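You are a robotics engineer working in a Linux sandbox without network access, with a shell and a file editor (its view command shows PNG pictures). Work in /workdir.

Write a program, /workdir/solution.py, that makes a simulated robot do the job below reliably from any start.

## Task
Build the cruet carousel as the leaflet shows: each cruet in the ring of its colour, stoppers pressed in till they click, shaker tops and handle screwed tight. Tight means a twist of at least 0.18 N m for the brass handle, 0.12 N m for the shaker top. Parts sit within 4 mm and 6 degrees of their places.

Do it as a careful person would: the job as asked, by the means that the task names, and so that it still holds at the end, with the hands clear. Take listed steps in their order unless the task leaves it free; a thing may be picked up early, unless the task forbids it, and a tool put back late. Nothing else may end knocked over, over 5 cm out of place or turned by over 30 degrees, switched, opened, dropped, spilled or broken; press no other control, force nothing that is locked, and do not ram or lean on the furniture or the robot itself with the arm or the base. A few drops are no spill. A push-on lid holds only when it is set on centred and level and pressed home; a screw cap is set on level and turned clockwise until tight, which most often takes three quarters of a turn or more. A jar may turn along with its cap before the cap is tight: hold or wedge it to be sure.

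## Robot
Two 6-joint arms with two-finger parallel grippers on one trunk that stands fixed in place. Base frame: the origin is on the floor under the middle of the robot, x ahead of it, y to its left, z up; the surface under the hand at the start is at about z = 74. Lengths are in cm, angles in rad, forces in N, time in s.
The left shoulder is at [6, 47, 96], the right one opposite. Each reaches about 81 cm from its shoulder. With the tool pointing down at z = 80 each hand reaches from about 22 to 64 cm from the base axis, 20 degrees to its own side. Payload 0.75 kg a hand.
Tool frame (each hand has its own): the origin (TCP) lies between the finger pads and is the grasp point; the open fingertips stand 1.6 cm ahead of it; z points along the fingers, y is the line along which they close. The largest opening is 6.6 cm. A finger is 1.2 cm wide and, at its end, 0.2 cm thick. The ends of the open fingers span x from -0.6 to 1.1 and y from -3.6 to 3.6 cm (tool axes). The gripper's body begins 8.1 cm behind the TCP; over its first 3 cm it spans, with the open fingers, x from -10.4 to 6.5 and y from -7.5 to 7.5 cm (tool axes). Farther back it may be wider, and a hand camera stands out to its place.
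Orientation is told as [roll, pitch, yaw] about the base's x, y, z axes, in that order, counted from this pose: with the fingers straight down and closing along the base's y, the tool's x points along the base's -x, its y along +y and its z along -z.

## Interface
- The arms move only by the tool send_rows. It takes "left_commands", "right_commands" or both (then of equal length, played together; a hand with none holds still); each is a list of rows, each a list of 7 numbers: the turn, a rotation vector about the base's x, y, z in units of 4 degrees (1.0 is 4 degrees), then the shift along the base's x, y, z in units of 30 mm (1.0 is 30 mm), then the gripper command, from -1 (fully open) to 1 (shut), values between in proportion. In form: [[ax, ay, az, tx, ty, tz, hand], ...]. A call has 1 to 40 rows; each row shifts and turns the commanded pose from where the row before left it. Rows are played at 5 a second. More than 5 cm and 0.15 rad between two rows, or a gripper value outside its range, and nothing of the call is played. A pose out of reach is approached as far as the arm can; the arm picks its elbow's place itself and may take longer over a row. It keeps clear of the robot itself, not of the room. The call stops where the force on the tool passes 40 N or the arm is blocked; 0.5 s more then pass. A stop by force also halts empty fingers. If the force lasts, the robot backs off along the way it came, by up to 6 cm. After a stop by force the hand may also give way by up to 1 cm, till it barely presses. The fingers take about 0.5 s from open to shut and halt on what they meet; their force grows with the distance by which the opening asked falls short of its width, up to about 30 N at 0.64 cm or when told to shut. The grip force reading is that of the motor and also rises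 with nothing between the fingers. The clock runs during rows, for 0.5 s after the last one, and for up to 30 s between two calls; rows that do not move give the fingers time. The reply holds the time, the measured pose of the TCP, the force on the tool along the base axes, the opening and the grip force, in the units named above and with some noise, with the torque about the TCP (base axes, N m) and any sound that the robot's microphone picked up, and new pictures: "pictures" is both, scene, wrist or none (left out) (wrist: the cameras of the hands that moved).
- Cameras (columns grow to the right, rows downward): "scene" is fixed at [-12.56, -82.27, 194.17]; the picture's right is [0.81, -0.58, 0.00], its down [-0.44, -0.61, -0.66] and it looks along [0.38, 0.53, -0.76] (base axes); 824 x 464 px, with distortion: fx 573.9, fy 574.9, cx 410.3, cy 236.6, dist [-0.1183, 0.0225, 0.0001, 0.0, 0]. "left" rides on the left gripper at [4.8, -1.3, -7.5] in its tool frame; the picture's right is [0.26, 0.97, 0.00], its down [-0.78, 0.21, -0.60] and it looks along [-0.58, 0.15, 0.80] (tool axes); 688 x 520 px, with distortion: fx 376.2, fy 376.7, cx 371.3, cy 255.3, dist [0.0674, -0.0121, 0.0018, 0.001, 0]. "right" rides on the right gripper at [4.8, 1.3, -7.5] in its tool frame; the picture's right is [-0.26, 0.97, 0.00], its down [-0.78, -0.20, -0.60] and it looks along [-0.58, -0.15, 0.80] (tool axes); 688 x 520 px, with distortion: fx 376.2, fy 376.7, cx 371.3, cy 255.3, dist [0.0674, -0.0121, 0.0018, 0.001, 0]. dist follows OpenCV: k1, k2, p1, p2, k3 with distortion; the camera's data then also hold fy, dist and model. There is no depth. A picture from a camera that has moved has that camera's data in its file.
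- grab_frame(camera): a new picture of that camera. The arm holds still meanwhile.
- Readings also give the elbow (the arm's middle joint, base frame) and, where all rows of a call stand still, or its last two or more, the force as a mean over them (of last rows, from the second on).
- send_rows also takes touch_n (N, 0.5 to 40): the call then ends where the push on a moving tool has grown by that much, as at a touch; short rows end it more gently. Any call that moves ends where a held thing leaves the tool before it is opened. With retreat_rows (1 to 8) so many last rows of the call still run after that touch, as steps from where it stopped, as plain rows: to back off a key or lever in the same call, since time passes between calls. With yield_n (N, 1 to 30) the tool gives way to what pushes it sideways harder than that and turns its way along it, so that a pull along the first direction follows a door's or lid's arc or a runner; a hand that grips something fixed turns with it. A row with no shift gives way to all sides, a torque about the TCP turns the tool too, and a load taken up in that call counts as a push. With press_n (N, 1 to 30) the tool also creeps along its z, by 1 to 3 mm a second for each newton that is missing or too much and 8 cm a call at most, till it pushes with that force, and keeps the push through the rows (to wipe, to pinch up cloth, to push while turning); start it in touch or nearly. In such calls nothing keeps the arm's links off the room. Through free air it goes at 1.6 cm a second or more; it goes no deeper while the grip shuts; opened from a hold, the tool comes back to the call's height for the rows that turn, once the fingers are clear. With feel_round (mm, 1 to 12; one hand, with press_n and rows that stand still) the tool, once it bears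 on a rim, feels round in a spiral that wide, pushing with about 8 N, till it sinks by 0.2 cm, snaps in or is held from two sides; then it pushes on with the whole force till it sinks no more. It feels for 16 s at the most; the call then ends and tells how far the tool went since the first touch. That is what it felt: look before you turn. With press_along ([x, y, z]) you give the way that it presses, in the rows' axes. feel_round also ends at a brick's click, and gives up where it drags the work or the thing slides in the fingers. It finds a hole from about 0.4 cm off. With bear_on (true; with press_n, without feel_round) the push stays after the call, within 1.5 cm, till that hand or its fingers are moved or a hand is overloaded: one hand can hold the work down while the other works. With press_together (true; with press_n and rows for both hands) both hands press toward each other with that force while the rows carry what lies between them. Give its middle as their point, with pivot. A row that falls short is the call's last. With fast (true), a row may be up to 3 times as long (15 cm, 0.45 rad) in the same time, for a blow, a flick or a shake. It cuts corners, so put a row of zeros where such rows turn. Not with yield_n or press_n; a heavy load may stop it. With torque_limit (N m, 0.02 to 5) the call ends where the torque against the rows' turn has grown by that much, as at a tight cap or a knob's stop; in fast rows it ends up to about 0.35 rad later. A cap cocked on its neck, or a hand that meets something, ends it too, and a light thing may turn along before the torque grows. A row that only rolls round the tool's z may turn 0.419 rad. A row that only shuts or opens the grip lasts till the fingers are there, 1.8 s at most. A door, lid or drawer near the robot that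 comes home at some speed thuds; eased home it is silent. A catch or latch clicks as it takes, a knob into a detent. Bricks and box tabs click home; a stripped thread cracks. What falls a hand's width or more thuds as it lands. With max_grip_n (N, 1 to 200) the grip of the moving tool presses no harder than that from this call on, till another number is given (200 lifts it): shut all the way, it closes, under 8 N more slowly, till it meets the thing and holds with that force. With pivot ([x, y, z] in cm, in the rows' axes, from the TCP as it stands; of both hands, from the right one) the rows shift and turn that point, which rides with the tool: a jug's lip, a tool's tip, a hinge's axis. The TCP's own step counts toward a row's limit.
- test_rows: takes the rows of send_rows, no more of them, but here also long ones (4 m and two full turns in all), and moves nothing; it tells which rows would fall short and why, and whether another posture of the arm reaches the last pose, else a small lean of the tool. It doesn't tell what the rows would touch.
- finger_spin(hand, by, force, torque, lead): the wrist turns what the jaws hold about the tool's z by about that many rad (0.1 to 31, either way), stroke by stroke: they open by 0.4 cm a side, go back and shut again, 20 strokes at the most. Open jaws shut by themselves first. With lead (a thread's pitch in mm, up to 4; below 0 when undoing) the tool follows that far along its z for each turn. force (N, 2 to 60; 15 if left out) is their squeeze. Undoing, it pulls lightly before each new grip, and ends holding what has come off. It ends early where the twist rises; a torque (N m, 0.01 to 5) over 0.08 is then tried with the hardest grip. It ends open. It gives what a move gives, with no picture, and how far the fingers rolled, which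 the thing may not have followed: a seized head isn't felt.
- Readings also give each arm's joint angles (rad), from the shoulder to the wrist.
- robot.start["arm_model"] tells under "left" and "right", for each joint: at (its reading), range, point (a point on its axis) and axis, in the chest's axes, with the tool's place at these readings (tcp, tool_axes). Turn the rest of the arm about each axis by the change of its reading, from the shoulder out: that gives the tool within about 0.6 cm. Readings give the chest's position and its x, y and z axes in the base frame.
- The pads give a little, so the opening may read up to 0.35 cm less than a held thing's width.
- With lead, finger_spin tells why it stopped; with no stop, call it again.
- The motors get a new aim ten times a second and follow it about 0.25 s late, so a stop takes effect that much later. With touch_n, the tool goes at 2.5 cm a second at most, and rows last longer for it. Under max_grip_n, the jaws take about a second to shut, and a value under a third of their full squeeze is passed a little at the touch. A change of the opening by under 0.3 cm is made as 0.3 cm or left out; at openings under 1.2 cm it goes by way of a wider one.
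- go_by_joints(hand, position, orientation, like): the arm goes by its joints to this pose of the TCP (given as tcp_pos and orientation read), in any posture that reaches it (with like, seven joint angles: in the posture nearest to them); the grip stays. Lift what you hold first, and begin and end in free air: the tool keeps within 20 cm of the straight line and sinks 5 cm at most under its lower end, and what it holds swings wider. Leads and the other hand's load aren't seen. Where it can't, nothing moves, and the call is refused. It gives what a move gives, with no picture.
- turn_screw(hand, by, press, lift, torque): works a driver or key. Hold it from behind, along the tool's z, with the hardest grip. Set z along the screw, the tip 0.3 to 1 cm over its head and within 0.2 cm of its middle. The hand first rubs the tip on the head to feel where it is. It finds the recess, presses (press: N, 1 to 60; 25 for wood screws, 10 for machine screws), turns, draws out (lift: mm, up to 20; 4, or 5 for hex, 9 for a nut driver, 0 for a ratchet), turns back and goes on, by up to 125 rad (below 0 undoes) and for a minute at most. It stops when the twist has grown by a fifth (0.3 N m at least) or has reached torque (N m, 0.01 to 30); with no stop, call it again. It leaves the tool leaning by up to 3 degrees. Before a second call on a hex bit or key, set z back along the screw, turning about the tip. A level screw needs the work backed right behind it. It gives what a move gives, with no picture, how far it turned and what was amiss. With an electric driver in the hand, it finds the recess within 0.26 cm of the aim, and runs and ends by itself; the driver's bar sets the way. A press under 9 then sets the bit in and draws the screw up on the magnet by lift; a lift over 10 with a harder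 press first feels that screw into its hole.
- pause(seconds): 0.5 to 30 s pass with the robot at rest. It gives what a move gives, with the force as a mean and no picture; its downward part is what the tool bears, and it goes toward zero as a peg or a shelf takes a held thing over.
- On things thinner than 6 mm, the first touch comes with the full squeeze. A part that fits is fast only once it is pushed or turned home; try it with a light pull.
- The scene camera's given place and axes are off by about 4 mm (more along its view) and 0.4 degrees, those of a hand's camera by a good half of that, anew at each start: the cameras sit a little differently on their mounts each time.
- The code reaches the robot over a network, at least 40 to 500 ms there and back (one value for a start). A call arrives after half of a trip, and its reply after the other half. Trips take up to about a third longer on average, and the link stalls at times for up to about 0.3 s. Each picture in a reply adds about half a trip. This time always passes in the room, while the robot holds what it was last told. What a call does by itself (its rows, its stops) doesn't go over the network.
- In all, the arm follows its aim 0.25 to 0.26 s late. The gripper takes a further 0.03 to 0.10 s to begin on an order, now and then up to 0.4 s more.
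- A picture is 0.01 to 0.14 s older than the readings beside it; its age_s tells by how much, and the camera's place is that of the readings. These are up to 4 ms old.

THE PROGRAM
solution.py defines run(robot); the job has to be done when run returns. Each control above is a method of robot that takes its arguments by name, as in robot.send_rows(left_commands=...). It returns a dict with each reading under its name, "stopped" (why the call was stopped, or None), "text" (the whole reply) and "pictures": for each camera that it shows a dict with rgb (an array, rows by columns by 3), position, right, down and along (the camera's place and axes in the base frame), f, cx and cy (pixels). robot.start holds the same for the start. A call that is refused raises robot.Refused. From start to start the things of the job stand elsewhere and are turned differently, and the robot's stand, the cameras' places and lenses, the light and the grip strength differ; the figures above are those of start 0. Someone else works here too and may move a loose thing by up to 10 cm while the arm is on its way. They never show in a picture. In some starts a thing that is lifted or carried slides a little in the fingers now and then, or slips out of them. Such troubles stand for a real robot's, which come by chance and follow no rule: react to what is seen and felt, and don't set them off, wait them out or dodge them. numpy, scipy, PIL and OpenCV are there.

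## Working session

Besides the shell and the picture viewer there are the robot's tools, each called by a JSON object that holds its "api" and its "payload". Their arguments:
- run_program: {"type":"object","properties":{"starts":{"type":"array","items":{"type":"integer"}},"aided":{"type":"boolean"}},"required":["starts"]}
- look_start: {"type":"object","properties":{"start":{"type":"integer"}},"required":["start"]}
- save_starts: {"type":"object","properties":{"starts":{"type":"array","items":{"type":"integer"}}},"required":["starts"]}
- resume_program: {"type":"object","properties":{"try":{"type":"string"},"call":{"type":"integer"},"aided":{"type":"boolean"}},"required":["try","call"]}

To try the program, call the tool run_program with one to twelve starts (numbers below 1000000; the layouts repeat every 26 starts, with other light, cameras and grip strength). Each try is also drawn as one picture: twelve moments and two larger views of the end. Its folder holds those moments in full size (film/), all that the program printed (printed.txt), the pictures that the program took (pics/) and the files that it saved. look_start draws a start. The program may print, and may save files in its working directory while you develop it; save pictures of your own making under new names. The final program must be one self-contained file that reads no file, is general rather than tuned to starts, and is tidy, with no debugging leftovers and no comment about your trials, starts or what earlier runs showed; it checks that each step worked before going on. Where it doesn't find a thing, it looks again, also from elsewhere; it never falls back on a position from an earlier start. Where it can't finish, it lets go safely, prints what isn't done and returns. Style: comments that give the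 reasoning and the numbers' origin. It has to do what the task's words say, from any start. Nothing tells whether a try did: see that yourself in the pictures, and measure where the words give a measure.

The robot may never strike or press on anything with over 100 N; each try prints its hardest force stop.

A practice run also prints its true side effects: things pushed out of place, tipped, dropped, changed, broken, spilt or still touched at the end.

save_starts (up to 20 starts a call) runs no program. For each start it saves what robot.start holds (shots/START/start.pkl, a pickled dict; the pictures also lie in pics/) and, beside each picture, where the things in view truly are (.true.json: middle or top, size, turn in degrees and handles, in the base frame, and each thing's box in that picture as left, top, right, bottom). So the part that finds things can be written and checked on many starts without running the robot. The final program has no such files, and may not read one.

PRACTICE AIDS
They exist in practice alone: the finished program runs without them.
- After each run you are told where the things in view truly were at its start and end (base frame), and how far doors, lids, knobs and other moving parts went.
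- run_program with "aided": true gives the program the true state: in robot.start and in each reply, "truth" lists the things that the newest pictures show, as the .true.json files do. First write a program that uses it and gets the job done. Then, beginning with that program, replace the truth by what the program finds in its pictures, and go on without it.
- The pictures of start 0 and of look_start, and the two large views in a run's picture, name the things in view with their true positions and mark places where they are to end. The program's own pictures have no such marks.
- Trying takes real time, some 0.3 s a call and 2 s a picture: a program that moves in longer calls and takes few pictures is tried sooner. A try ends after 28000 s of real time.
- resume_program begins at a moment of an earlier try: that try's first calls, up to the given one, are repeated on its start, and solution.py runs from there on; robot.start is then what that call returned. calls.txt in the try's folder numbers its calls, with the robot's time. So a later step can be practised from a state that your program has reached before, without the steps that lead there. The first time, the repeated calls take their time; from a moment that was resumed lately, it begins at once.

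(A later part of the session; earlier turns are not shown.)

```bash
cd /workdir; ls dev dev/src src 2>/dev/null | head -150; wc -l src/* dev/src/* 2>/dev/null
```

```text
dev:
ba0.py
build.sh
cache1.pkl
cache24.pkl
cal0.pkl
cal0b.pkl
cal3.pkl
cal9.pkl
cam0.py
cfg
dev.sh
devrun.py
ed.py
err0.py
err1.py
ex1.py
ex10.py
ex11.py
ex12.py
ex13.py
ex14.py
ex15.py
ex16.py
ex17.py
ex18.py
ex2.py
ex3.py
ex4.py
ex5.py
ex6.py
ex7.py
ex8.py
ex9.py
ex_lib.py
exlib.py
go.sh
hand.py
heat.py
kin0.py
lg
lib.py
mkcache.py
mock.py
mont.py
prof.py
sf.py
sh.py
src_old1
src_old2
src_old3
src_old4
src_old5
stiff.py
stop
t1.py
t10.py
t11.py
t12.py
t13.py
t14.py
t15.py
t16.py
t17.py
t18.py
t19.py
t2.py
t20.py
t21.py
t22.py
t23.py
t24.py
t25.py
t26.py
t27.py
t28.py
t29.py
t3.py
t30.py
t31.py
t32.py
t33.py
t34.py
t4.py
t5.py
t6.py
t7.py
t8.py
t9.py
tools.py
tops.py
tops2.py
tr.py
tr0b.pkl
u1.py
u2.py
u3.py
u4.py
u5.py
u6.py
v.py
w1.py
w2.py
w3.pkl
w3.py
w4.pkl
w4.py
w5.py
w6.py
w7.py
w8.py
w9.py
wrap.py
x1.py
x2.py
x3.py
y1.py
y2.py
y3.py
y4.py
zz.py

src:
a_kin.py
b_view.py
c_calib.py
d_shape.py
e_parts.py
f_find.py
g_arm.py
h_plan.py
i_work.py
j_scout.py
k_carousel.py
l_hands.py
m_turn.py
z_run.py
   157 src/a_kin.py
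   147 src/b_view.py
    95 src/c_calib.py
   327 src/d_shape.py
    60 src/e_parts.py
   262 src/f_find.py
   308 src/g_arm.py
   126 src/h_plan.py
   176 src/i_work.py
   180 src/j_scout.py
   208 src/k_carousel.py
   235 src/l_hands.py
   278 src/m_turn.py
   218 src/z_run.py
  2777 total
```

```bash
cd /workdir/src; cat a_kin.py b_view.py c_calib.py
```

```text
import collections
import contextlib
import itertools
import math

import cv2
import numpy as np
from scipy import sparse
from scipy.optimize import linear_sum_assignment
from scipy.spatial import ConvexHull, cKDTree
from scipy.spatial.transform import Rotation

X_AXIS, Y_AXIS, UP = np.eye(3)
TOOL_DOWN = np.diag([-1.0, 1.0, -1.0])  # tool axes at roll = pitch = yaw = 0


def turn(vector):
    """Rotation matrix of a rotation vector."""
    return cv2.Rodrigues(np.asarray(vector, float))[0]


def turn_of(matrix):
    """Rotation vector of a rotation matrix."""
    return Rotation.from_matrix(matrix).as_rotvec()


def skew(v):
    """Cross-product matrices of an array of vectors."""
    m = np.zeros(v.shape[:-1] + (3, 3))
    m[..., 0, 1], m[..., 0, 2], m[..., 1, 2] = -v[..., 2], v[..., 1], -v[..., 0]
    return m - np.swapaxes(m, -1, -2)


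def unit(v):
    return v / np.maximum(np.linalg.norm(v, axis=-1, keepdims=True), 1e-9)


def wrap(angle):
    return (angle + math.pi) % (2 * math.pi) - math.pi


def heading(angle):
    return np.array([math.cos(angle), math.sin(angle), 0.0])


def attitude(yaw, lean=0.0):
    """Tool axes with the fingers leaning from the vertical towards the heading yaw.

    The line along which the fingers close stays level, so an upright part is gripped square.
    """
    return turn(UP * yaw) @ turn([0.0, -lean, 0.0]) @ TOOL_DOWN


class Pose:
    """A place p (cm) and axes R (columns)."""

    def __init__(self, p, R=None):
        self.p = np.array(p, float)
        self.R = np.eye(3) if R is None else np.array(R, float)

    def __matmul__(self, other):
        return Pose(self.p + self.R @ other.p, self.R @ other.R)

    def inverse(self):
        return Pose(-self.R.T @ self.p, self.R.T)

    def apply(self, points):
        return np.asarray(points) @ self.R.T + self.p

    def local(self, points):
        return (np.asarray(points) - self.p) @ self.R

    def shifted(self, by):
        return Pose(self.p + by, self.R)

    def moved(self, twist):
        """Shifted by twist[:3] and turned about its own origin by twist[3:] (base axes)."""
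        return Pose(self.p + twist[:3], turn(twist[3:]) @ self.R)

    def twist_to(self, other):
        return np.r_[other.p - self.p, turn_of(other.R @ self.R.T)]

    def tilt(self):
        return math.acos(min(1.0, self.R[2, 2]))


class Chain:
    """One arm's geometry, and the errors of its readings once they are calibrated.

    The errors are a constant offset in each joint, a small shift and turn of the hand camera on
    its mount, and a small shift and tilt of the arm's base.
    """

    JOINTS = [0, 1, 3, 4, 5, 6]  # the third of the seven readings is a fixed dummy
    # Their spread before calibration (cm, rad), from the robot's description: "2 to 6 degrees" at the
    # wrist, "some millimetres" in place, and 0.2 cm and 0.2 degrees for the camera, more along its view.
    SPREAD = np.r_[[0.015] * 3, [0.05] * 3, 0.17, 0.17, 0.33, [0.003] * 3, [0.5] * 3, [0.006] * 2]

    def __init__(self, start, side):
        model = start["arm_model"][side]
        chest = Pose(start["chest position"])
        self.axes = unit(np.array(model["axis"], float)[self.JOINTS])
        self.points = chest.apply(np.array(model["point"], float)[self.JOINTS])
        self.tool = Pose(chest.apply(model["tcp"]), Rotation.from_matrix(np.array(model["tool_axes"]).T).as_matrix())
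        self.limits = np.array(model["range"])[self.JOINTS]
        # Refer everything to the posture with all joints at zero: the arm straight up.
        self.tool, self.axes, self.points = self.frames(-np.array(model["at"])[self.JOINTS])
        self.shoulder = self.points[1]
        self.errors = np.zeros(len(self.SPREAD))
        self.white = np.full(3, 255.0)  # what its camera reads for a white surface

    def frames(self, q):
        """The tool's pose and each joint's axis and point at the joint angles q."""
        at = Pose(np.zeros(3))
        axes, points = [], []
        for axis, point, angle in zip(self.axes, self.points, q):
            axes.append(at.R @ axis)
            points.append(at.apply(point))
            R = turn(axis * angle)
            at = at @ Pose(point - R @ point, R)
        return at @ self.tool, np.array(axes), np.array(points)

    def jacobian(self, q, point=None):
        tool, axes, points = self.frames(q)
        return np.r_[np.cross(axes, (tool.p if point is None else point) - points).T, axes.T]

    def solve(self, pose, bend):
        """Joint angles for a tool pose, with the elbow up and the wrist bent down (1) or up (-1); None if out of reach."""
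        upper, fore = self.points[2] - self.shoulder, self.points[4] - self.points[2]
        a, b = np.linalg.norm(upper), np.linalg.norm(fore)
        w = pose.p - pose.R[:, 2] * np.linalg.norm(self.tool.p - self.points[4]) - self.shoulder
        d = np.linalg.norm(w)
        if not 12.0 < d < a + b:
            return None
        crank = math.atan2(upper[0], upper[2])
        elbow = math.acos((d * d - a * a - b * b) / (2 * a * b))
        swing = math.atan2(w[1], w[0])
        lift = math.atan2(math.hypot(w[0], w[1]), w[2]) - math.atan2(b * math.sin(elbow), a + b * math.cos(elbow))
        M = (turn(UP * swing) @ turn([0.0, lift + elbow, 0.0])).T @ pose.R
        q = np.array([swing, lift - crank, elbow + crank, math.atan2(bend * M[1, 2], bend * M[0, 2]),
                      bend * math.acos(np.clip(M[2, 2], -1, 1)), math.atan2(bend * M[2, 1], -bend * M[2, 0])])
        q *= np.round(self.axes.sum(axis=1))  # the left arm counts some joints the other way
        for _ in range(2):  # the model's axes are not exactly square: polish
            q = q + np.linalg.lstsq(self.jacobian(q), self.frames(q)[0].twist_to(pose), rcond=1e-4)[0]
        return q

    def base(self):
        """The rigid motion that takes the arm from where it should stand to where it does."""
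        R = turn([*self.errors[15:17], 0.0])
        return Pose(self.errors[12:15] + self.shoulder - R @ self.shoulder, R)

    def true_pose(self, q):
        return self.base() @ self.frames(q + self.errors[:6])[0]

    def correction(self, q):
        """The rigid motion that takes the hand from where it is read to where it is."""
        return self.true_pose(q) @ self.frames(q)[0].inverse()


class Block:
    """A convex piece of the hand, lofted through rectangles (x0, x1, y0, y1, z)."""

    def __init__(self, spacing, *slices):
        corners = [(x, y, z) for x0, x1, y0, y1, z in slices for x in (x0, x1) for y in (y0, y1)]
        self.planes = np.unique(ConvexHull(corners).equations.round(5), axis=0)
        points = []
        for a, b in zip(np.array(slices), np.array(slices[1:])):
            for x0, x1, y0, y1, z in np.linspace(a, b, int(abs(b[4] - a[4]) / spacing) + 2):
                xs, ys = (np.linspace(u, v, int((v - u) / spacing) + 2) for u, v in ((x0, x1), (y0, y1)))
                points += [(x, y, z) for x in xs for y in ys if x in (x0, x1) or y in (y0, y1) or z == slices[0][4]]
        self.points = np.array(points)


# The hand in tool axes (cm). A finger's y counts outward from its pad: a blade that widens from
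# the tip, then its thick root. Finger sizes are read off the hand camera's pictures; those of the
# palm, the camera's stalk and the housing opposite to it are from the robot's description.
PAD_X, TIP_Z = 0.35, 1.6
FINGER = [Block(0.6, (-0.25, 0.95, 0.0, 0.2, TIP_Z), (-1.7, 2.7, 0.2, 2.0, -4.8)),
          Block(1.2, (-1.7, 2.7, 0.3, 2.2, -4.8), (-2.3, 3.2, 0.4, 2.2, -5.5), (-2.3, 3.2, 0.4, 2.2, -6.4),
                (-1.8, 1.8, 0.4, 2.2, -8.1))]
BODY = [Block(1.6, (-2.8, 2.8, -7.5, 7.5, -8.1), (-3.5, 3.5, -7.5, 7.5, -11.5)),
        Block(2.5, (-3.5, 3.5, -3.5, 3.5, -11.5), (-3.5, 3.5, -3.5, 3.5, -23.0)),
        Block(1.2, (2.5, 6.5, -2.8, 2.8, -6.6), (2.5, 6.5, -2.8, 2.8, -10.5)),
        Block(1.8, (-10.4, -2.8, -2.8, 2.8, -10.0), (-10.4, -2.8, -2.8, 2.8, -16.0))]


def finger_hulls(opening):
    return [np.c_[block.planes[:, :3] * [1.0, sign, 1.0], block.planes[:, 3] - block.planes[:, 1] * opening / 2]
            for sign in (1.0, -1.0) for block in FINGER]


def hand_hulls(opening):
    return finger_hulls(opening) + [block.planes for block in BODY]


def finger_points(opening):
    one = np.concatenate([block.points for block in FINGER]) + [0.0, opening / 2, 0.0]
    return np.r_[one, one * [1.0, -1.0, 1.0]]


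BODY_POINTS = np.concatenate([block.points for block in BODY])


def hull_blocks(planes, points, eye, margin):
    """Whether the sight lines from points to eye pass through the hull, grown by margin."""
    a = points @ planes[:, :3].T + planes[:, 3] - margin
    b = eye @ planes[:, :3].T + planes[:, 3] - margin
    with np.errstate(divide="ignore", invalid="ignore"):
        t = a / (a - b)
    enter = np.where(a > 0, np.where(b > 0, 2.0, t), 0.0).max(axis=1)
    leave = np.where((a <= 0) & (b > 0), t, 1.0).min(axis=1)
    return enter < leave


class View:
    """A picture with its camera; the camera's pose follows the arm's calibration."""

    def __init__(self, picture, chain, q, tool, opening):
        self.rgb = np.ascontiguousarray(picture["rgb"][:, :, :3])
        axes = np.array([picture["right"], picture["down"], picture["along"]], float).T
        self.read = Pose(picture["position"], Rotation.from_matrix(axes).as_matrix())
        self.focal = np.array([picture["f"], picture.get("fy", picture["f"])], float)
        self.centre = np.array([picture["cx"], picture["cy"]], float)
        self.dist = np.array(picture.get("dist", np.zeros(5)), float)
        self.chain, self.q, self.read_tool, self.opening = chain, q, tool, opening
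        self.size = np.array(self.rgb.shape[1::-1])
        self.smooth = cv2.GaussianBlur(self.rgb, (0, 0), 0.8)  # against the grain
        self.other_hands = []  # (pose, hulls) of a hand that works in this view
        self._clear = None
        self.update()

    def update(self):
        fix = self.chain.correction(self.q)
        self.tool = fix @ self.read_tool
        self.pose = fix @ self.read @ Pose(self.chain.errors[6:9], turn(self.chain.errors[9:12]))

    def shift(self, by):
        self.tool, self.pose = self.tool.shifted(by), self.pose.shifted(by)

    def by_errors(self):
        """How the camera's pose (shift, turn) changes with each of the arm's errors."""
        joints = self.chain.jacobian(self.q + self.chain.errors[:6], self.pose.p)
        base = np.block([[np.eye(3), -skew(self.pose.p - self.chain.shoulder)], [np.zeros((3, 3)), np.eye(3)]])
        return np.c_[joints, np.kron(np.eye(2), self.pose.R), base[:, :5]]

    def project(self, points):
        """Pixels of base-frame points; those behind or far beside the camera land off the picture."""
        c = self.pose.local(points)
        depth = np.maximum(c[..., 2], 1e-3)
        x, y = np.clip(c[..., 0] / depth, -1.6, 1.6), np.clip(c[..., 1] / depth, -1.6, 1.6)
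        k1, k2, p1, p2 = self.dist[:4]
        r2 = x * x + y * y
        gain = 1 + r2 * (k1 + k2 * r2)
        u = x * gain + 2 * p1 * x * y + p2 * (r2 + 2 * x * x)
        v = y * gain + p1 * (r2 + 2 * y * y) + 2 * p2 * x * y
        return np.stack([u, v], -1) * self.focal + self.centre

    def by_point(self, points):
        """Change of the pixels with the points (n x 2 x 3); the slight distortion is left out."""
        c = self.pose.local(points)
        J = np.zeros((len(c), 2, 3))
        J[:, 0, 0] = J[:, 1, 1] = 1 / c[:, 2]
        J[:, :, 2] = -c[:, :2] / c[:, 2:] ** 2
        return (J * self.focal[:, None]) @ self.pose.R.T

    def rays(self, pixels):
        K = np.array([[self.focal[0], 0, self.centre[0]], [0, self.focal[1], self.centre[1]], [0, 0, 1]])
        flat = cv2.undistortPoints(np.asarray(pixels, float).reshape(-1, 1, 2), K, self.dist).reshape(-1, 2)
        return unit(np.c_[flat, np.ones(len(flat))]) @ self.pose.R.T

    def on_level(self, pixels, z):
        d = self.rays(pixels)
        return self.pose.p + d * ((z - self.pose.p[2]) / np.minimum(d[:, 2], -1e-3))[:, None]

    def may_show(self, centre, size):
        """Whether any of a sphere lies in the field of view, near enough to be measured."""
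        x, y, z = self.pose.local(centre)
        return abs(x) < z + 1.5 * size and abs(y) < 0.7 * z + 1.3 * size and math.hypot(x, y, z) < 42.0 + size

    def in_sight(self, points, margin=0.1):
        """Whether points lie in the picture and not behind the fingers."""
        pixels = self.project(points)
        seen = ((pixels > 3) & (pixels < self.size - 4)).all(axis=1)
        hands = [(self.tool, finger_hulls(self.opening))] + self.other_hands
        for tool, hulls in hands if seen.any() else ():
            local, eye = tool.local(points[seen]), tool.local(self.pose.p)
            seen[seen] = ~np.any([hull_blocks(planes, local, eye, margin) for planes in hulls], axis=0)
        return seen

    def clear_at(self, pixels):
        """Like in_sight, but quick and coarse: by pixels, for things beyond the fingers."""
        if self._clear is None:
            grid = np.mgrid[0:self.size[1]:4, 0:self.size[0]:4][::-1].transpose(1, 2, 0)
            seen = self.in_sight(self.pose.p + 30.0 * self.rays(grid + 0.0), 0.2)
            self._clear = cv2.erode(seen.reshape(grid.shape[:2]).astype(np.float32), np.ones((3, 3)))
        return cv2.remap(self._clear, pixels / 4, None, cv2.INTER_NEAREST)

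    def sample(self, pixels):
        """Colours at pixels."""
        flat = pixels.reshape(-1, 2).astype(np.float32)
        rows = -(-len(flat) // 1000)  # remap takes maps of limited width only
        grid = np.resize(flat, (rows, 1000, 2))
        colours = cv2.remap(self.smooth, grid, None, cv2.INTER_LINEAR, borderMode=cv2.BORDER_REPLICATE)
        return colours.reshape(-1, 3)[:len(flat)].reshape(pixels.shape[:-1] + (3,)).astype(np.float32)


def find_features(view):
    """SIFT features of a view that are clear of the fingers: (pixels, descriptors, spread in px)."""
    grey = cv2.cvtColor(view.rgb, cv2.COLOR_RGB2GRAY)
    grey = cv2.convertScaleAbs(grey, alpha=220.0 / max(np.percentile(grey, 99), 40.0))
    keys, marks = cv2.SIFT_create(1800, contrastThreshold=0.012).detectAndCompute(grey, None)
    if len(keys) < 20:
        return np.zeros((0, 2)), np.zeros((0, 128), np.float32), np.zeros(0)
    pixels = np.array([k.pt for k in keys]) - 0.25  # SIFT's doubled picture shifts them by a quarter pixel
    free = view.in_sight(view.pose.p + 30.0 * view.rays(pixels), 0.25)
    marks = np.sqrt(marks / np.maximum(marks.sum(axis=1, keepdims=True), 1.0))
    spread = 0.5 * np.clip(np.array([k.size for k in keys]) / 4, 1, 4)
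    return pixels[free], marks[free], spread[free]


def feature_tracks(views):
    """Features matched over three or more views: (view index, point index, pixel, spread, points)."""
    features = [find_features(view) for view in views]
    rays = [view.rays(f[0]) if len(f[0]) else None for view, f in zip(views, features)]
    parent = {}

    def root(key):
        while parent.setdefault(key, key) != key:
            key = parent[key]
        return key

    for i, j in ((i, j) for i in range(len(views)) for j in range(i)):
        if rays[i] is None or rays[j] is None:
            continue
        likeness = features[i][1] @ features[j][1].T
        rows = np.arange(len(likeness))
        best = likeness.argmax(axis=1)
        mutual = likeness.argmax(axis=0)[best] == rows
        first = likeness[rows, best]
        likeness[rows, best] = 0
        a = rows[mutual & (1 - first < 0.6 * (1 - likeness.max(axis=1)))]  # Lowe's ratio, squared
        if len(a) < 15:
            continue
        flat = [(r @ v.pose.R) for r, v in ((rays[i][a], views[i]), (rays[j][best[a]], views[j]))]
        flat = [f[:, :2] / f[:, 2:] for f in flat]
        agree = cv2.findEssentialMat(flat[0], flat[1], np.eye(3), cv2.RANSAC, 0.999, 1.0 / views[i].focal[0])[1]
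        if agree is not None and agree.sum() >= 12:
            for k in a[agree.ravel() > 0]:
                parent[root((i, k))] = root((j, best[k]))
    groups = {}
    for key in list(parent):
        groups.setdefault(root(key), []).append(key)
    seen, points = [], []
    for group in groups.values():
        if len(group) < 3 or len({i for i, _ in group}) < len(group):
            continue
        d = np.array([rays[i][k] for i, k in group])
        eyes = np.array([views[i].pose.p for i, _ in group])
        across = np.eye(3) - d[:, :, None] * d[:, None, :]
        if np.linalg.eigvalsh(across.sum(axis=0))[0] < 0.01:
            continue
        point = np.linalg.solve(across.sum(axis=0), np.einsum("nij,nj->i", across, eyes))
        # The readings are off by up to some 6 degrees; a ray that misses by more is a wrong match.
        if 66.0 < point[2] < 110.0 and (np.sum(unit(point - eyes) * d, axis=1) > math.cos(0.13)).all():
            seen += [(i, len(points), *features[i][0][k], features[i][2][k]) for i, k in group]
            points.append(point)
    seen = np.array(seen).reshape(-1, 5)
    return seen[:, 0].astype(int), seen[:, 1].astype(int), seen[:, 2:4], seen[:, 4], np.array(points)


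def feature_equations(views, chains, tracks, scale):
    """Normal equations (H, g) of the arms' errors from the tracks, with the points eliminated.

    Also returns a function that moves the points once the errors' step is known, and the share
    of the observations that fit. Misses beyond scale (in spreads) count less and less.
    """
    which, point, pixel, spread, points = tracks
    n, each = len(which), len(Chain.SPREAD)
    miss, by_point, by_error = np.zeros((n, 2)), np.zeros((n, 2, 3)), np.zeros((n, 2, each * len(chains)))
    for i, view in enumerate(views):
        own = np.flatnonzero(which == i)
        X = points[point[own]]
        miss[own] = view.project(X) - pixel[own]
        by_point[own] = J = view.by_point(X)
        k = each * chains.index(view.chain)
        by_error[own, :, k:k + each] = np.concatenate([-J, J @ skew(X - view.pose.p)], axis=2) @ view.by_errors()
    size = np.linalg.norm(miss, axis=1) / spread
    weight = 1 / (spread ** 2 * (1 + (size / scale) ** 2))
    gather = sparse.csr_matrix((weight, (point, np.arange(n))), shape=(len(points), n))
    both = np.concatenate([by_point, by_error, miss[:, :, None]], axis=2)
    sums = (gather @ np.einsum("nia,nib->nab", by_point, both).reshape(n, -1)).reshape(len(points), 3, -1)
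    solved = np.linalg.solve(sums[:, :, :3] + 1e-4 * np.eye(3), sums[:, :, 3:])
    rest = both[:, :, 3:].reshape(2 * n, -1)
    system = rest.T @ (rest * np.repeat(weight, 2)[:, None]) - np.einsum("pia,pib->ab", sums[:, :, 3:], solved)

    def follow(step):
        points[:] -= solved @ np.r_[step, 1.0]

    return system[:-1, :-1], system[:-1, -1], follow, float(np.mean(size < 3))
```

```bash
cd /workdir/src; cat d_shape.py e_parts.py
```

```text
class Shape:
    """A solid of revolution: its section as (radius, height) corners, going out, up and back in.

    rims lists the corners that show as crisp circles (all, if left out); limbs tells whether its
    sides show too; a hole is not solid.
    """

    def __init__(self, section, rims=None, limbs=True, solid=True):
        self.section = np.array(section, float)
        self.rims = self.section[self.section[:, 0] > 0 if rims is None else np.array(rims, int)]
        self.radius, self.height = self.section.max(axis=0)
        a, b = self.section, np.roll(self.section, -1, axis=0)
        real = (a[:, 0] > 0) | (b[:, 0] > 0)
        self.a, self.b = a[real], b[real]
        self.normals = unit((self.b - self.a)[:, ::-1] * [1.0, -1.0])
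        self.limbs, self.solid = limbs, solid
        # Its outer corners and the middles between them, each with all that lies below, fill it out.
        outer = np.r_[self.section, (self.a + self.b) / 2]
        hidden = ((outer[:, None] <= outer).all(axis=2) & (outer[:, None] < outer).any(axis=2)).any(axis=1)
        self.steps = np.unique(outer[~hidden], axis=0)

    def edges(self, eye, spacing):
        """Points and tangents of the rims and limbs, as seen from eye (all in its own axes)."""
        points, tangents = [np.zeros((0, 3))], [np.zeros((0, 3))]
        for r, z in self.rims:
            phi = np.linspace(0, 2 * math.pi, int(np.clip(2 * math.pi * r / spacing, 12, 160)), endpoint=False)
            c, s = np.cos(phi), np.sin(phi)
            points.append(np.c_[r * c, r * s, np.full(len(phi), z)])
            tangents.append(np.c_[-s, c, np.zeros(len(phi))])
        off, bearing = max(math.hypot(eye[0], eye[1]), 1e-6), math.atan2(eye[1], eye[0])
        for a, b, n in zip(self.a, self.b, self.normals) if self.limbs else ():
            cosine = (a[0] - n[1] / n[0] * (eye[2] - a[1])) / off if n[0] > 0.05 else 2.0
            if abs(cosine) < 1:
                count = max(1, int(np.linalg.norm(b - a) / spacing))
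                rz = a + (b - a) * ((np.arange(count) + 0.5) / count)[:, None]
                for phi in (bearing + math.acos(cosine), bearing - math.acos(cosine)):
                    lift = np.array([heading(phi), UP])
                    points.append(rz @ lift)
                    tangents.append(np.tile(unit(b - a) @ lift, (count, 1)))
        return np.concatenate(points), np.concatenate(tangents)

    def surface(self, count=160):
        """Points spread evenly over its faces, and their normals."""
        area = np.cumsum(np.linalg.norm(self.b - self.a, axis=1) * (self.a + self.b)[:, 0])
        k = np.arange(count)
        face = np.searchsorted(area, (k + 0.5) / count * area[-1])
        rz = self.a[face] + (self.b - self.a)[face] * (0.2 + 0.6 * (k * 0.7549 % 1))[:, None]
        out = np.c_[np.cos(k * 2.39996), np.sin(k * 2.39996)]  # the golden angle
        return np.c_[out * rz[:, :1], rz[:, 1]], np.c_[out * self.normals[face, :1], self.normals[face, 1]]

    def blocks(self, points, eye):
        """Whether the sight lines from points to eye cut one of its faces (each is a cone)."""
        d = eye - points
        far = np.linalg.norm(d, axis=1, keepdims=True)
        d = d / far
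        aa = (d[:, :2] ** 2).sum(axis=1, keepdims=True)
        bb = (d[:, :2] * points[:, :2]).sum(axis=1, keepdims=True)
        cc = (points[:, :2] ** 2).sum(axis=1, keepdims=True)
        nr, nz = self.normals.T
        k0, k1 = (self.normals * self.a).sum(axis=1) - nz * points[:, 2:], -nz * d[:, 2:]
        A, B, C = nr ** 2 * aa - k1 ** 2, nr ** 2 * bb - k0 * k1, nr ** 2 * cc - k0 ** 2
        square = B * B - A * C
        hit = np.zeros(len(points), bool)
        side = self.b - self.a
        for sign in (1.0, -1.0):
            t = (-B + sign * np.sqrt(np.maximum(square, 0))) / np.where(np.abs(A) < 1e-12, 1e-12, A)
            r = np.sqrt(np.maximum(aa * t * t + 2 * bb * t + cc, 0)) - self.a[:, 0]
            z = points[:, 2:] + t * d[:, 2:] - self.a[:, 1]
            along = (r * side[:, 0] + z * side[:, 1]) / (side ** 2).sum(axis=1)
            hit |= ((square > -1e-9) & (t > 0.06) & (t < far) & (along >= 0) & (along <= 1)
                    & (np.abs(r * nr + z * nz) < 1e-3)).any(axis=1)
        return hit


class Sphere(Shape):
    """A ball resting on its origin; only its silhouette shows."""

    def __init__(self, radius):
        angles = np.linspace(0, math.pi, 9)
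        super().__init__(radius * np.c_[np.sin(angles).round(6), 1 - np.cos(angles)], rims=[])

    def edges(self, eye, spacing):
        centre = UP * self.radius
        towards, sine = unit(eye - centre), self.radius / np.linalg.norm(eye - centre)
        a = unit(np.cross(towards, [0.8, 0.6, 0.0]))
        b = np.cross(towards, a)
        phi = np.linspace(0, 2 * math.pi, int(np.clip(2 * math.pi * self.radius / spacing, 16, 80)), endpoint=False)
        c, s = np.cos(phi)[:, None], np.sin(phi)[:, None]
        return centre + self.radius * (sine * towards + math.sqrt(1 - sine ** 2) * (c * a + s * b)), c * b - s * a


class Thing:
    """A part: its pose (origin in the middle of its underside) and its pieces, each a shape with an offset."""

    def __init__(self, kind, pose, rims_only=False):
        self.kind, self.pose = kind, pose
        self.pieces = KINDS[kind][:1] if rims_only else KINDS[kind]
        self.radius = self.pieces[0][0].radius
        self.height = self.pieces[0][0].height
        self.size = math.hypot(self.radius, self.height / 2) + 0.1  # of a sphere that holds it

    def middle(self):
        return self.pose.apply(UP * self.height / 2)

    def skin(self):
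        """Points all over it, in its own axes."""
        shape = self.pieces[0][0]
        out = np.array([heading(a) for a in np.arange(20) * math.pi / 10])
        return np.concatenate([shape.surface(int(40 + 6 * self.radius ** 2))[0]] + [out * r + UP * z for r, z in shape.section])

    def upright(self):
        return self.pose.tilt() < 0.35

    def inverted(self):
        return self.pose.tilt() > math.pi - 0.35

    def away(self, point):
        """The level distance of its middle from a point, or from many."""
        return np.linalg.norm(np.asarray(point)[..., :2] - self.middle()[:2], axis=-1)

    def posts(self):
        """Upright cylinders (x, y, radius, top) that together hold it."""
        if self.upright():
            return np.array([[*p[:2], r, p[2]] for shape, offset in self.pieces if shape.solid
                             for r, z in shape.steps for p in [self.pose.apply(offset + UP * z)]])
        tilt = self.pose.tilt()
        over = self.radius * math.sin(tilt) + 0.15 * self.height * abs(math.cos(tilt))
        return np.array([[*p[:2], self.radius, p[2] + over]
                         for p in self.pose.apply(np.outer(np.linspace(0.15, 0.85, 4) * self.height, UP))])

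    def blocks(self, points, eye):
        points, eye = self.pose.local(points), self.pose.local(eye)
        near = np.linalg.norm(np.cross(unit(eye - points), UP * self.height / 2 - points), axis=1) < self.size
        hit = np.zeros(len(points), bool)
        if near.any():
            for shape, offset in self.pieces:
                if shape.solid:
                    hit[near] |= shape.blocks(points[near] - offset, eye - offset)
        return hit

    def visible(self, points, view, others):
        keep = view.in_sight(points)
        for thing in [self] + [t for t in others if t is not self]:
            if keep.any() and (thing is self or thing.may_hide(self, view.pose.p)):
                keep[keep] = ~thing.blocks(points[keep], view.pose.p)
        return keep

    def may_hide(self, other, eye):
        a, b = self.middle() - eye, other.middle() - eye
        near, far = np.linalg.norm(a), np.linalg.norm(b)
        return (near - self.size < far + other.size
                and np.linalg.norm(a / near - b / far) < 1.3 * (self.size / near + other.size / far))

    def colours(self, views, others=(), piece=0):
        """Colours from all over one piece's visible surface, as shares of the cameras' white."""
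        shape, offset = self.pieces[piece]
        points, normals = shape.surface()
        points, normals = self.pose.apply(points + offset), normals @ self.pose.R.T
        colours = [np.zeros((0, 3))]
        for view in views:
            facing = points[np.sum(unit(view.pose.p - points) * normals, axis=1) > 0.4]
            facing = facing[self.visible(facing, view, others)]
            if len(facing):
                colours.append(view.sample(view.project(facing)) / view.chain.white)
        return np.concatenate(colours)

    def glint(self, views, others=()):
        """How much a ball's mirror image of the lamp stands out from all round it (up to about 1).

        From any side that image lies at the ball's focus, half its radius above its middle. A sharp
        one stands out by three quarters of white.
        """
        focus, rises = self.pose.p + UP * 1.5, []
        ring = np.array([0.5 * heading(a)[:2] for a in np.arange(12) * math.pi / 6])
        offsets = shift_grid(X_AXIS, Y_AXIS, 0.33, 0.08)[:, None, :2] + np.r_[np.zeros((1, 2)), ring]
        for view in views:
            if view.may_show(focus, 0.0) and self.visible(self.pose.p[None] + UP * 2.0, view, others)[0]:
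                pixels = view.project(focus) + offsets * view.focal / view.pose.local(focus)[2]
                pale = (view.sample(pixels) / view.chain.white).min(axis=-1)
                rises.append((pale[:, 0] - pale[:, 1:].max(axis=1)).max())
        # In some views a hand shades the lamp.
        return float(np.percentile(rises, 70)) / 0.75 if rises else 0.0

    def outline(self, view, others=(), pixels=5.0):
        """Its visible edges in a view, about that many pixels apart: points and picture normals."""
        eye = self.pose.local(view.pose.p)
        if not view.may_show(self.middle(), self.size):
            return np.zeros((0, 3)), np.zeros((0, 2))
        spacing = pixels * max(np.linalg.norm(eye), 6.0) / view.focal[0]
        parts = [shape.edges(eye - offset, spacing) for shape, offset in self.pieces]
        points = self.pose.apply(np.concatenate([p + offset for (p, _), (_, offset) in zip(parts, self.pieces)]))
        tangents = np.concatenate([t for _, t in parts]) @ self.pose.R.T
        keep = self.visible(points, view, others)
        points, tangents = points[keep], tangents[keep]
        along = unit(view.project(points + 0.01 * tangents) - view.project(points))
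        return points, along[:, ::-1] * [1.0, -1.0]


def edge_strength(view, pixels, normals, reach):
    """Colour contrast across each edge, at offsets of half a pixel out to reach on both sides."""
    steps = np.arange(-2 * reach - 2, 2 * reach + 3) * 0.5
    line = pixels[:, None] + steps[None, :, None] * normals[:, None]
    aside = normals[:, None, ::-1] * [1.5, -1.5]
    colours = view.sample(np.stack([line - aside, line, line + aside])).mean(axis=0)
    # Dividing by the brightness's root keeps edges in the shade comparable with those in the light.
    change = colours[:, 4:] - colours[:, :-4]
    return np.linalg.norm(change, axis=2) / np.sqrt(colours[:, 2:-2].mean(axis=2) + 15.0), steps[2:-2]


def nearest_edges(view, pixels, normals, reach):
    """For each predicted edge the offset (px) of the best edge near it, and how clear that is (0..1)."""
    strength, steps = edge_strength(view, pixels, normals, int(math.ceil(reach)) + 1)
    mid = strength[:, 1:-1]
    peak = (mid >= strength[:, :-2]) & (mid > strength[:, 2:])
    clear = mid ** 2 / (mid ** 2 + 0.9 ** 2)  # the grain alone gives about 0.3
    merit = np.where(peak, clear * np.sqrt(np.sqrt(mid)) * np.exp(-(steps[1:-1] / reach) ** 2), 0.0)
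    k, rows = merit.argmax(axis=1), np.arange(len(pixels))
    left, top, right = (strength[rows, k + i] for i in range(3))
    offset = steps[k + 1] + 0.25 * (left - right) / np.minimum(left - 2 * top + right, -1e-6)
    found = merit[rows, k] > 0
    return np.where(found, offset, 0.0), np.where(found, clear[rows, k], 0.0)


def edge_equations(thing, view, others, reach):
    """Edge misses of a thing in a view: (change with its twist, misses in px, weights, points)."""
    points, normals = thing.outline(view, others)
    if len(points) < 4:
        return np.zeros((0, 6)), np.zeros(0), np.zeros(0), np.zeros((0, 3))
    # Nearer than 20 cm, the sections' own error of some 0.3 mm outgrows a pixel.
    reach *= np.clip(20.0 / np.linalg.norm(thing.middle() - view.pose.p), 1.0, 2.0)
    offset, clear = nearest_edges(view, view.project(points), normals, reach)
    across = np.einsum("ni,nij->nj", normals, view.by_point(points))
    weight = clear / (1 + (offset / (0.35 * reach + 0.3)) ** 2) ** 2
    return np.c_[across, np.cross(points - thing.pose.p, across)], offset, weight, points


def fit(loose, views, others=(), reaches=(8, 5, 3, 2, 2), close=False):
    """Moves things until their edges lie on those of the pictures; returns for each the share that do.

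    loose lists (things, spread): these things may be off together, about the first one's origin, by
    six sizes (cm, rad) along the base axes, or by twists given as rows. Each view may be off by the
    half millimetre that the calibration leaves. In close work, though, places count as the working
    hand sees them: its view, the first, stays, and the others are shifted to agree with it.
    """
    bases = [np.diag(spread) if np.ndim(spread) == 1 else np.array(spread) for _, spread in loose]
    bases = [basis[np.abs(basis).sum(axis=1) > 0] for basis in bases]
    ends = np.cumsum([0] + [len(basis) for basis in bases])
    twists = {thing: np.zeros((ends[-1], 6)) for group, _ in loose for thing in group}
    for (group, _), basis, first in zip(loose, bases, ends):
        for thing in group:
            swing = np.cross(basis[:, 3:], thing.pose.p - group[0].pose.p)
            twists[thing][first:first + len(basis)] = np.c_[basis[:, :3] + swing, basis[:, 3:]]
    total, others = np.zeros(ends[-1]), list(dict.fromkeys([*twists, *others]))
    gives = [0.0] + [0.1] * (len(views) - 1) if close else [0.05] * len(views)
    drifts = np.zeros((len(views), 3))
    for reach in reaches:
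        H, g, solutions = np.eye(len(total)), -total, []
        tally = {thing: np.array([0.0, 5.0]) for thing in twists}
        for view, give, drift in zip(views, gives, drifts):
            N = np.zeros((len(total) + 4,) * 2)
            for thing, twist in twists.items():
                J, offset, weight, _ = edge_equations(thing, view, others, reach)
                A = np.c_[J[:, :3] * give, J @ twist.T, offset]
                N += A.T @ (A * weight[:, None])
                tally[thing] += weight.sum(), len(weight)
            N[:3, -1] -= drift
            solutions.append(np.linalg.solve(N[:3, :3] + np.eye(3), N[:3, 3:]))
            N = N[3:, 3:] - N[3:, :3] @ solutions[-1]
            H, g = H + N[:-1, :-1], g + N[:-1, -1]
        step = np.linalg.solve(H, g)
        total = total + step
        for thing, twist in twists.items():
            thing.pose = thing.pose.moved(step @ twist)
        for view, give, drift, solved in zip(views, gives, drifts, solutions) if close else ():
            drift += solved @ np.r_[-step, 1.0]
            view.shift(give * solved @ np.r_[step, -1.0])
    # A ball mirrors its surroundings, so its faint edge says little about whether it is there.
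    return {thing: thing.glint(views, others) if thing.kind == "ball" else good / count
            for thing, (good, count) in tally.items()}


def showing_through(thing, host, views, others):
    """The share that shows of those of the host's edges which the thing would hide if it were there."""
    good, count = 0.0, 5.0
    for view in views:
        points, normals = host.outline(view, [other for other in others if other is not thing], 3.0)
        behind = thing.blocks(points, view.pose.p)
        if behind.sum() > 3:
            offset, clear = nearest_edges(view, view.project(points[behind]), normals[behind], 2)
            good, count = good + (clear / (1 + offset ** 2) ** 2).sum(), count + behind.sum()
    return good / count


def shift_grid(first, second, reach, step):
    """Twists that shift along two directions by up to reach."""
    ticks = np.arange(-round(reach / step), round(reach / step) + 1) * step
    return np.array([np.r_[a * first + b * second, 0, 0, 0] for a in ticks for b in ticks if math.hypot(a, b) <= reach])


def best_twist(things, twists, views, others):
    """Of many small motions about the first thing's origin the one that matches best, and how well (0..1)."""
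    origin, others = things[0].pose.p, list(dict.fromkeys([*things, *others]))
    turns = Rotation.from_rotvec(twists[:, 3:]).as_matrix()
    score, count = np.zeros(len(twists)), 1
    for view in views:
        points, normals = (np.concatenate(part) for part in zip(*[thing.outline(view, others, 8.0) for thing in things]))
        if len(points):
            pixels = view.project((points - origin) @ turns.transpose(0, 2, 1) + origin + twists[:, None, :3])
            across, along = (np.sum((np.sqrt(view.sample(pixels + d) + 15) - np.sqrt(view.sample(pixels - d) + 15)) ** 2, axis=-1)
                             for d in (1.3 * normals, normals[:, ::-1] * [1.3, -1.3]))
            score, count = score + (across / (across + 3 * along + 0.3)).sum(axis=1), count + len(points)
    # Chance moves the score by a quarter of the count's root; a motion has to gain more than that.
    size = np.linalg.norm(twists, axis=1)
    best = np.argmax(score - 0.6 * math.sqrt(count) * np.sqrt(size / size.max()))
    return twists[best], score[best] / (count + 10)


def scan(things, twists, views, others=()):
    """Moves things by the best of these twists.

    This finds the right edges where fit, which goes to the nearest ones, would settle on wrong ones.
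    """
    twist, origin = best_twist(things, twists, views, others)[0], things[0].pose.p
    for thing in things:
        thing.pose = Pose(origin + twist[:3], turn(twist[3:])) @ thing.pose.shifted(-origin)


TABLE = 74.0  # from the robot's description
TRAY = 74.5  # the trays' floors are 5 mm thick
POCKET_CIRCLE, RING_CIRCLE = 4.6, 6.8


def _one(*args, **kwargs):
    return [(Shape(*args, **kwargs), np.zeros(3))]


def _around(shape, radius, count):
    return [(shape, radius * heading(2 * math.pi * k / count)) for k in range(count)]


# The kit's parts (cm), measured by fitting these sections to close views from several sides.
_SHAKER = _one([(0, 0), (1.82, 0), (2.0, 0.25), (2.0, 4.23), (1.4, 4.66), (1.4, 6.0), (1.03, 6.0), (1.03, 4.6),
                (0, 4.6)], rims=[1, 3, 4, 5, 6])
_BOTTLE = _one([(0, 0), (1.8, 0), (2.0, 0.27), (1.98, 4.88), (1.08, 6.27), (1.08, 7.62), (0.65, 7.62), (0.65, 6.2),
                (0, 6.2)], rims=[1, 4, 5, 6])
KINDS = {
    "foot": _one([(0, 0), (8.5, 0), (8.5, 1.0), (8.02, 1.55), (5.32, 1.55), (3.89, 1.55), (0.6, 1.55), (0.6, 6.7),
                  (0.5, 6.88), (0.4, 6.88), (0.4, 9.0), (0.28, 9.15), (0, 9.15)], rims=[1, 2, 3, 4, 5, 6, 8, 11]),
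    "cage": _one([(0.65, 0), (6.1, 0), (6.1, 1.0), (1.4, 1.0), (1.4, 1.87), (0.65, 1.87)])
    + _around(Shape([(1.06, 0), (1.2, 0), (1.2, 1.0), (1.06, 1.0)], rims=[3], limbs=False, solid=False),
              POCKET_CIRCLE, 6),
    "ball": [(Sphere(1.0), np.zeros(3))],
    "platter": _one([(0.65, 0), (9.8, 0), (9.8, 0.87), (9.65, 1.0), (1.69, 1.0), (1.69, 3.22), (0.68, 3.22)],
                    rims=[1, 2, 4, 5, 6])
    + _around(Shape([(0, 1.0), (2.42, 1.0), (2.42, 1.8), (2.32, 1.8), (2.13, 1.58), (2.13, 1.03), (0, 1.03)],
                    rims=[1, 2, 4, 5]), RING_CIRCLE, 5),
    "collar": _one([(0.45, 0), (1.4, 0), (1.4, 0.8), (0.52, 0.8)]),
    "handle": _one([(0, 0), (1.26, 0), (1.26, 1.59), (0.55, 2.09), (0.55, 4.3), (1.27, 4.61), (1.27, 5.81),
                    (0.78, 6.33), (0, 6.33)]),
    "pepper": _SHAKER,
    "salt": _SHAKER,
    "chilli": _one([(0, 0), (1.85, 0), (2.0, 0.22), (2.0, 4.8), (1.64, 4.8), (1.64, 0.8), (0, 0.8)], rims=[1, 3, 4]),
    "vinegar": _BOTTLE,
    "soy": _BOTTLE,
    "lid": _one([(0, 0), (1.5, 0), (1.5, 0.68), (2.0, 0.68), (2.0, 0.98), (0.69, 1.42), (0.69, 2.58), (0.5, 2.8),
                 (0, 2.8)]),
    "stopper": _one([(0, 0), (0.5, 0), (0.63, 0.15), (0.63, 0.9), (1.1, 0.9), (1.1, 2.2), (0.8, 2.58), (0, 2.58)],
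                    rims=[1, 4, 6]),
    "top": _one([(1.43, 0), (1.66, 0), (1.66, 1.56), (0, 1.56), (0, 1.38), (1.43, 1.38)]),
}

COUNTS = {**dict.fromkeys(KINDS, 1), "ball": 6, "stopper": 2, "top": 2}
CRUETS = ("soy", "vinegar", "chilli", "salt", "pepper")

# Colours as shares of white. A cruet's is the mean of its own and that of its ring, which is lit from above.
COLOURS = {"soy": (0.15, 0.15, 0.14), "vinegar": (0.5, 0.16, 0.13), "chilli": (0.24, 0.41, 0.3),
           "salt": (0.68, 0.68, 0.66), "pepper": (0.17, 0.25, 0.4), "lid": (0.3, 0.5, 0.36),
           "handle": (0.4, 0.27, 0.06), "collar": (0.55, 0.42, 0.11), "stopper": (0.72, 0.7, 0.66),
           "top": (0.55, 0.55, 0.53), "ball": (0.42, 0.38, 0.32)}


def colour_gap(colours, kind):
    """How unlike a kind the median of some colours is: by hue, and less by brightness, which shade changes."""
    r, g, b = np.log((np.median(colours, axis=0) + 0.03) / (np.array(COLOURS[kind]) + 0.03))
    return math.hypot(r - g, b - g, 0.5 * g)
```

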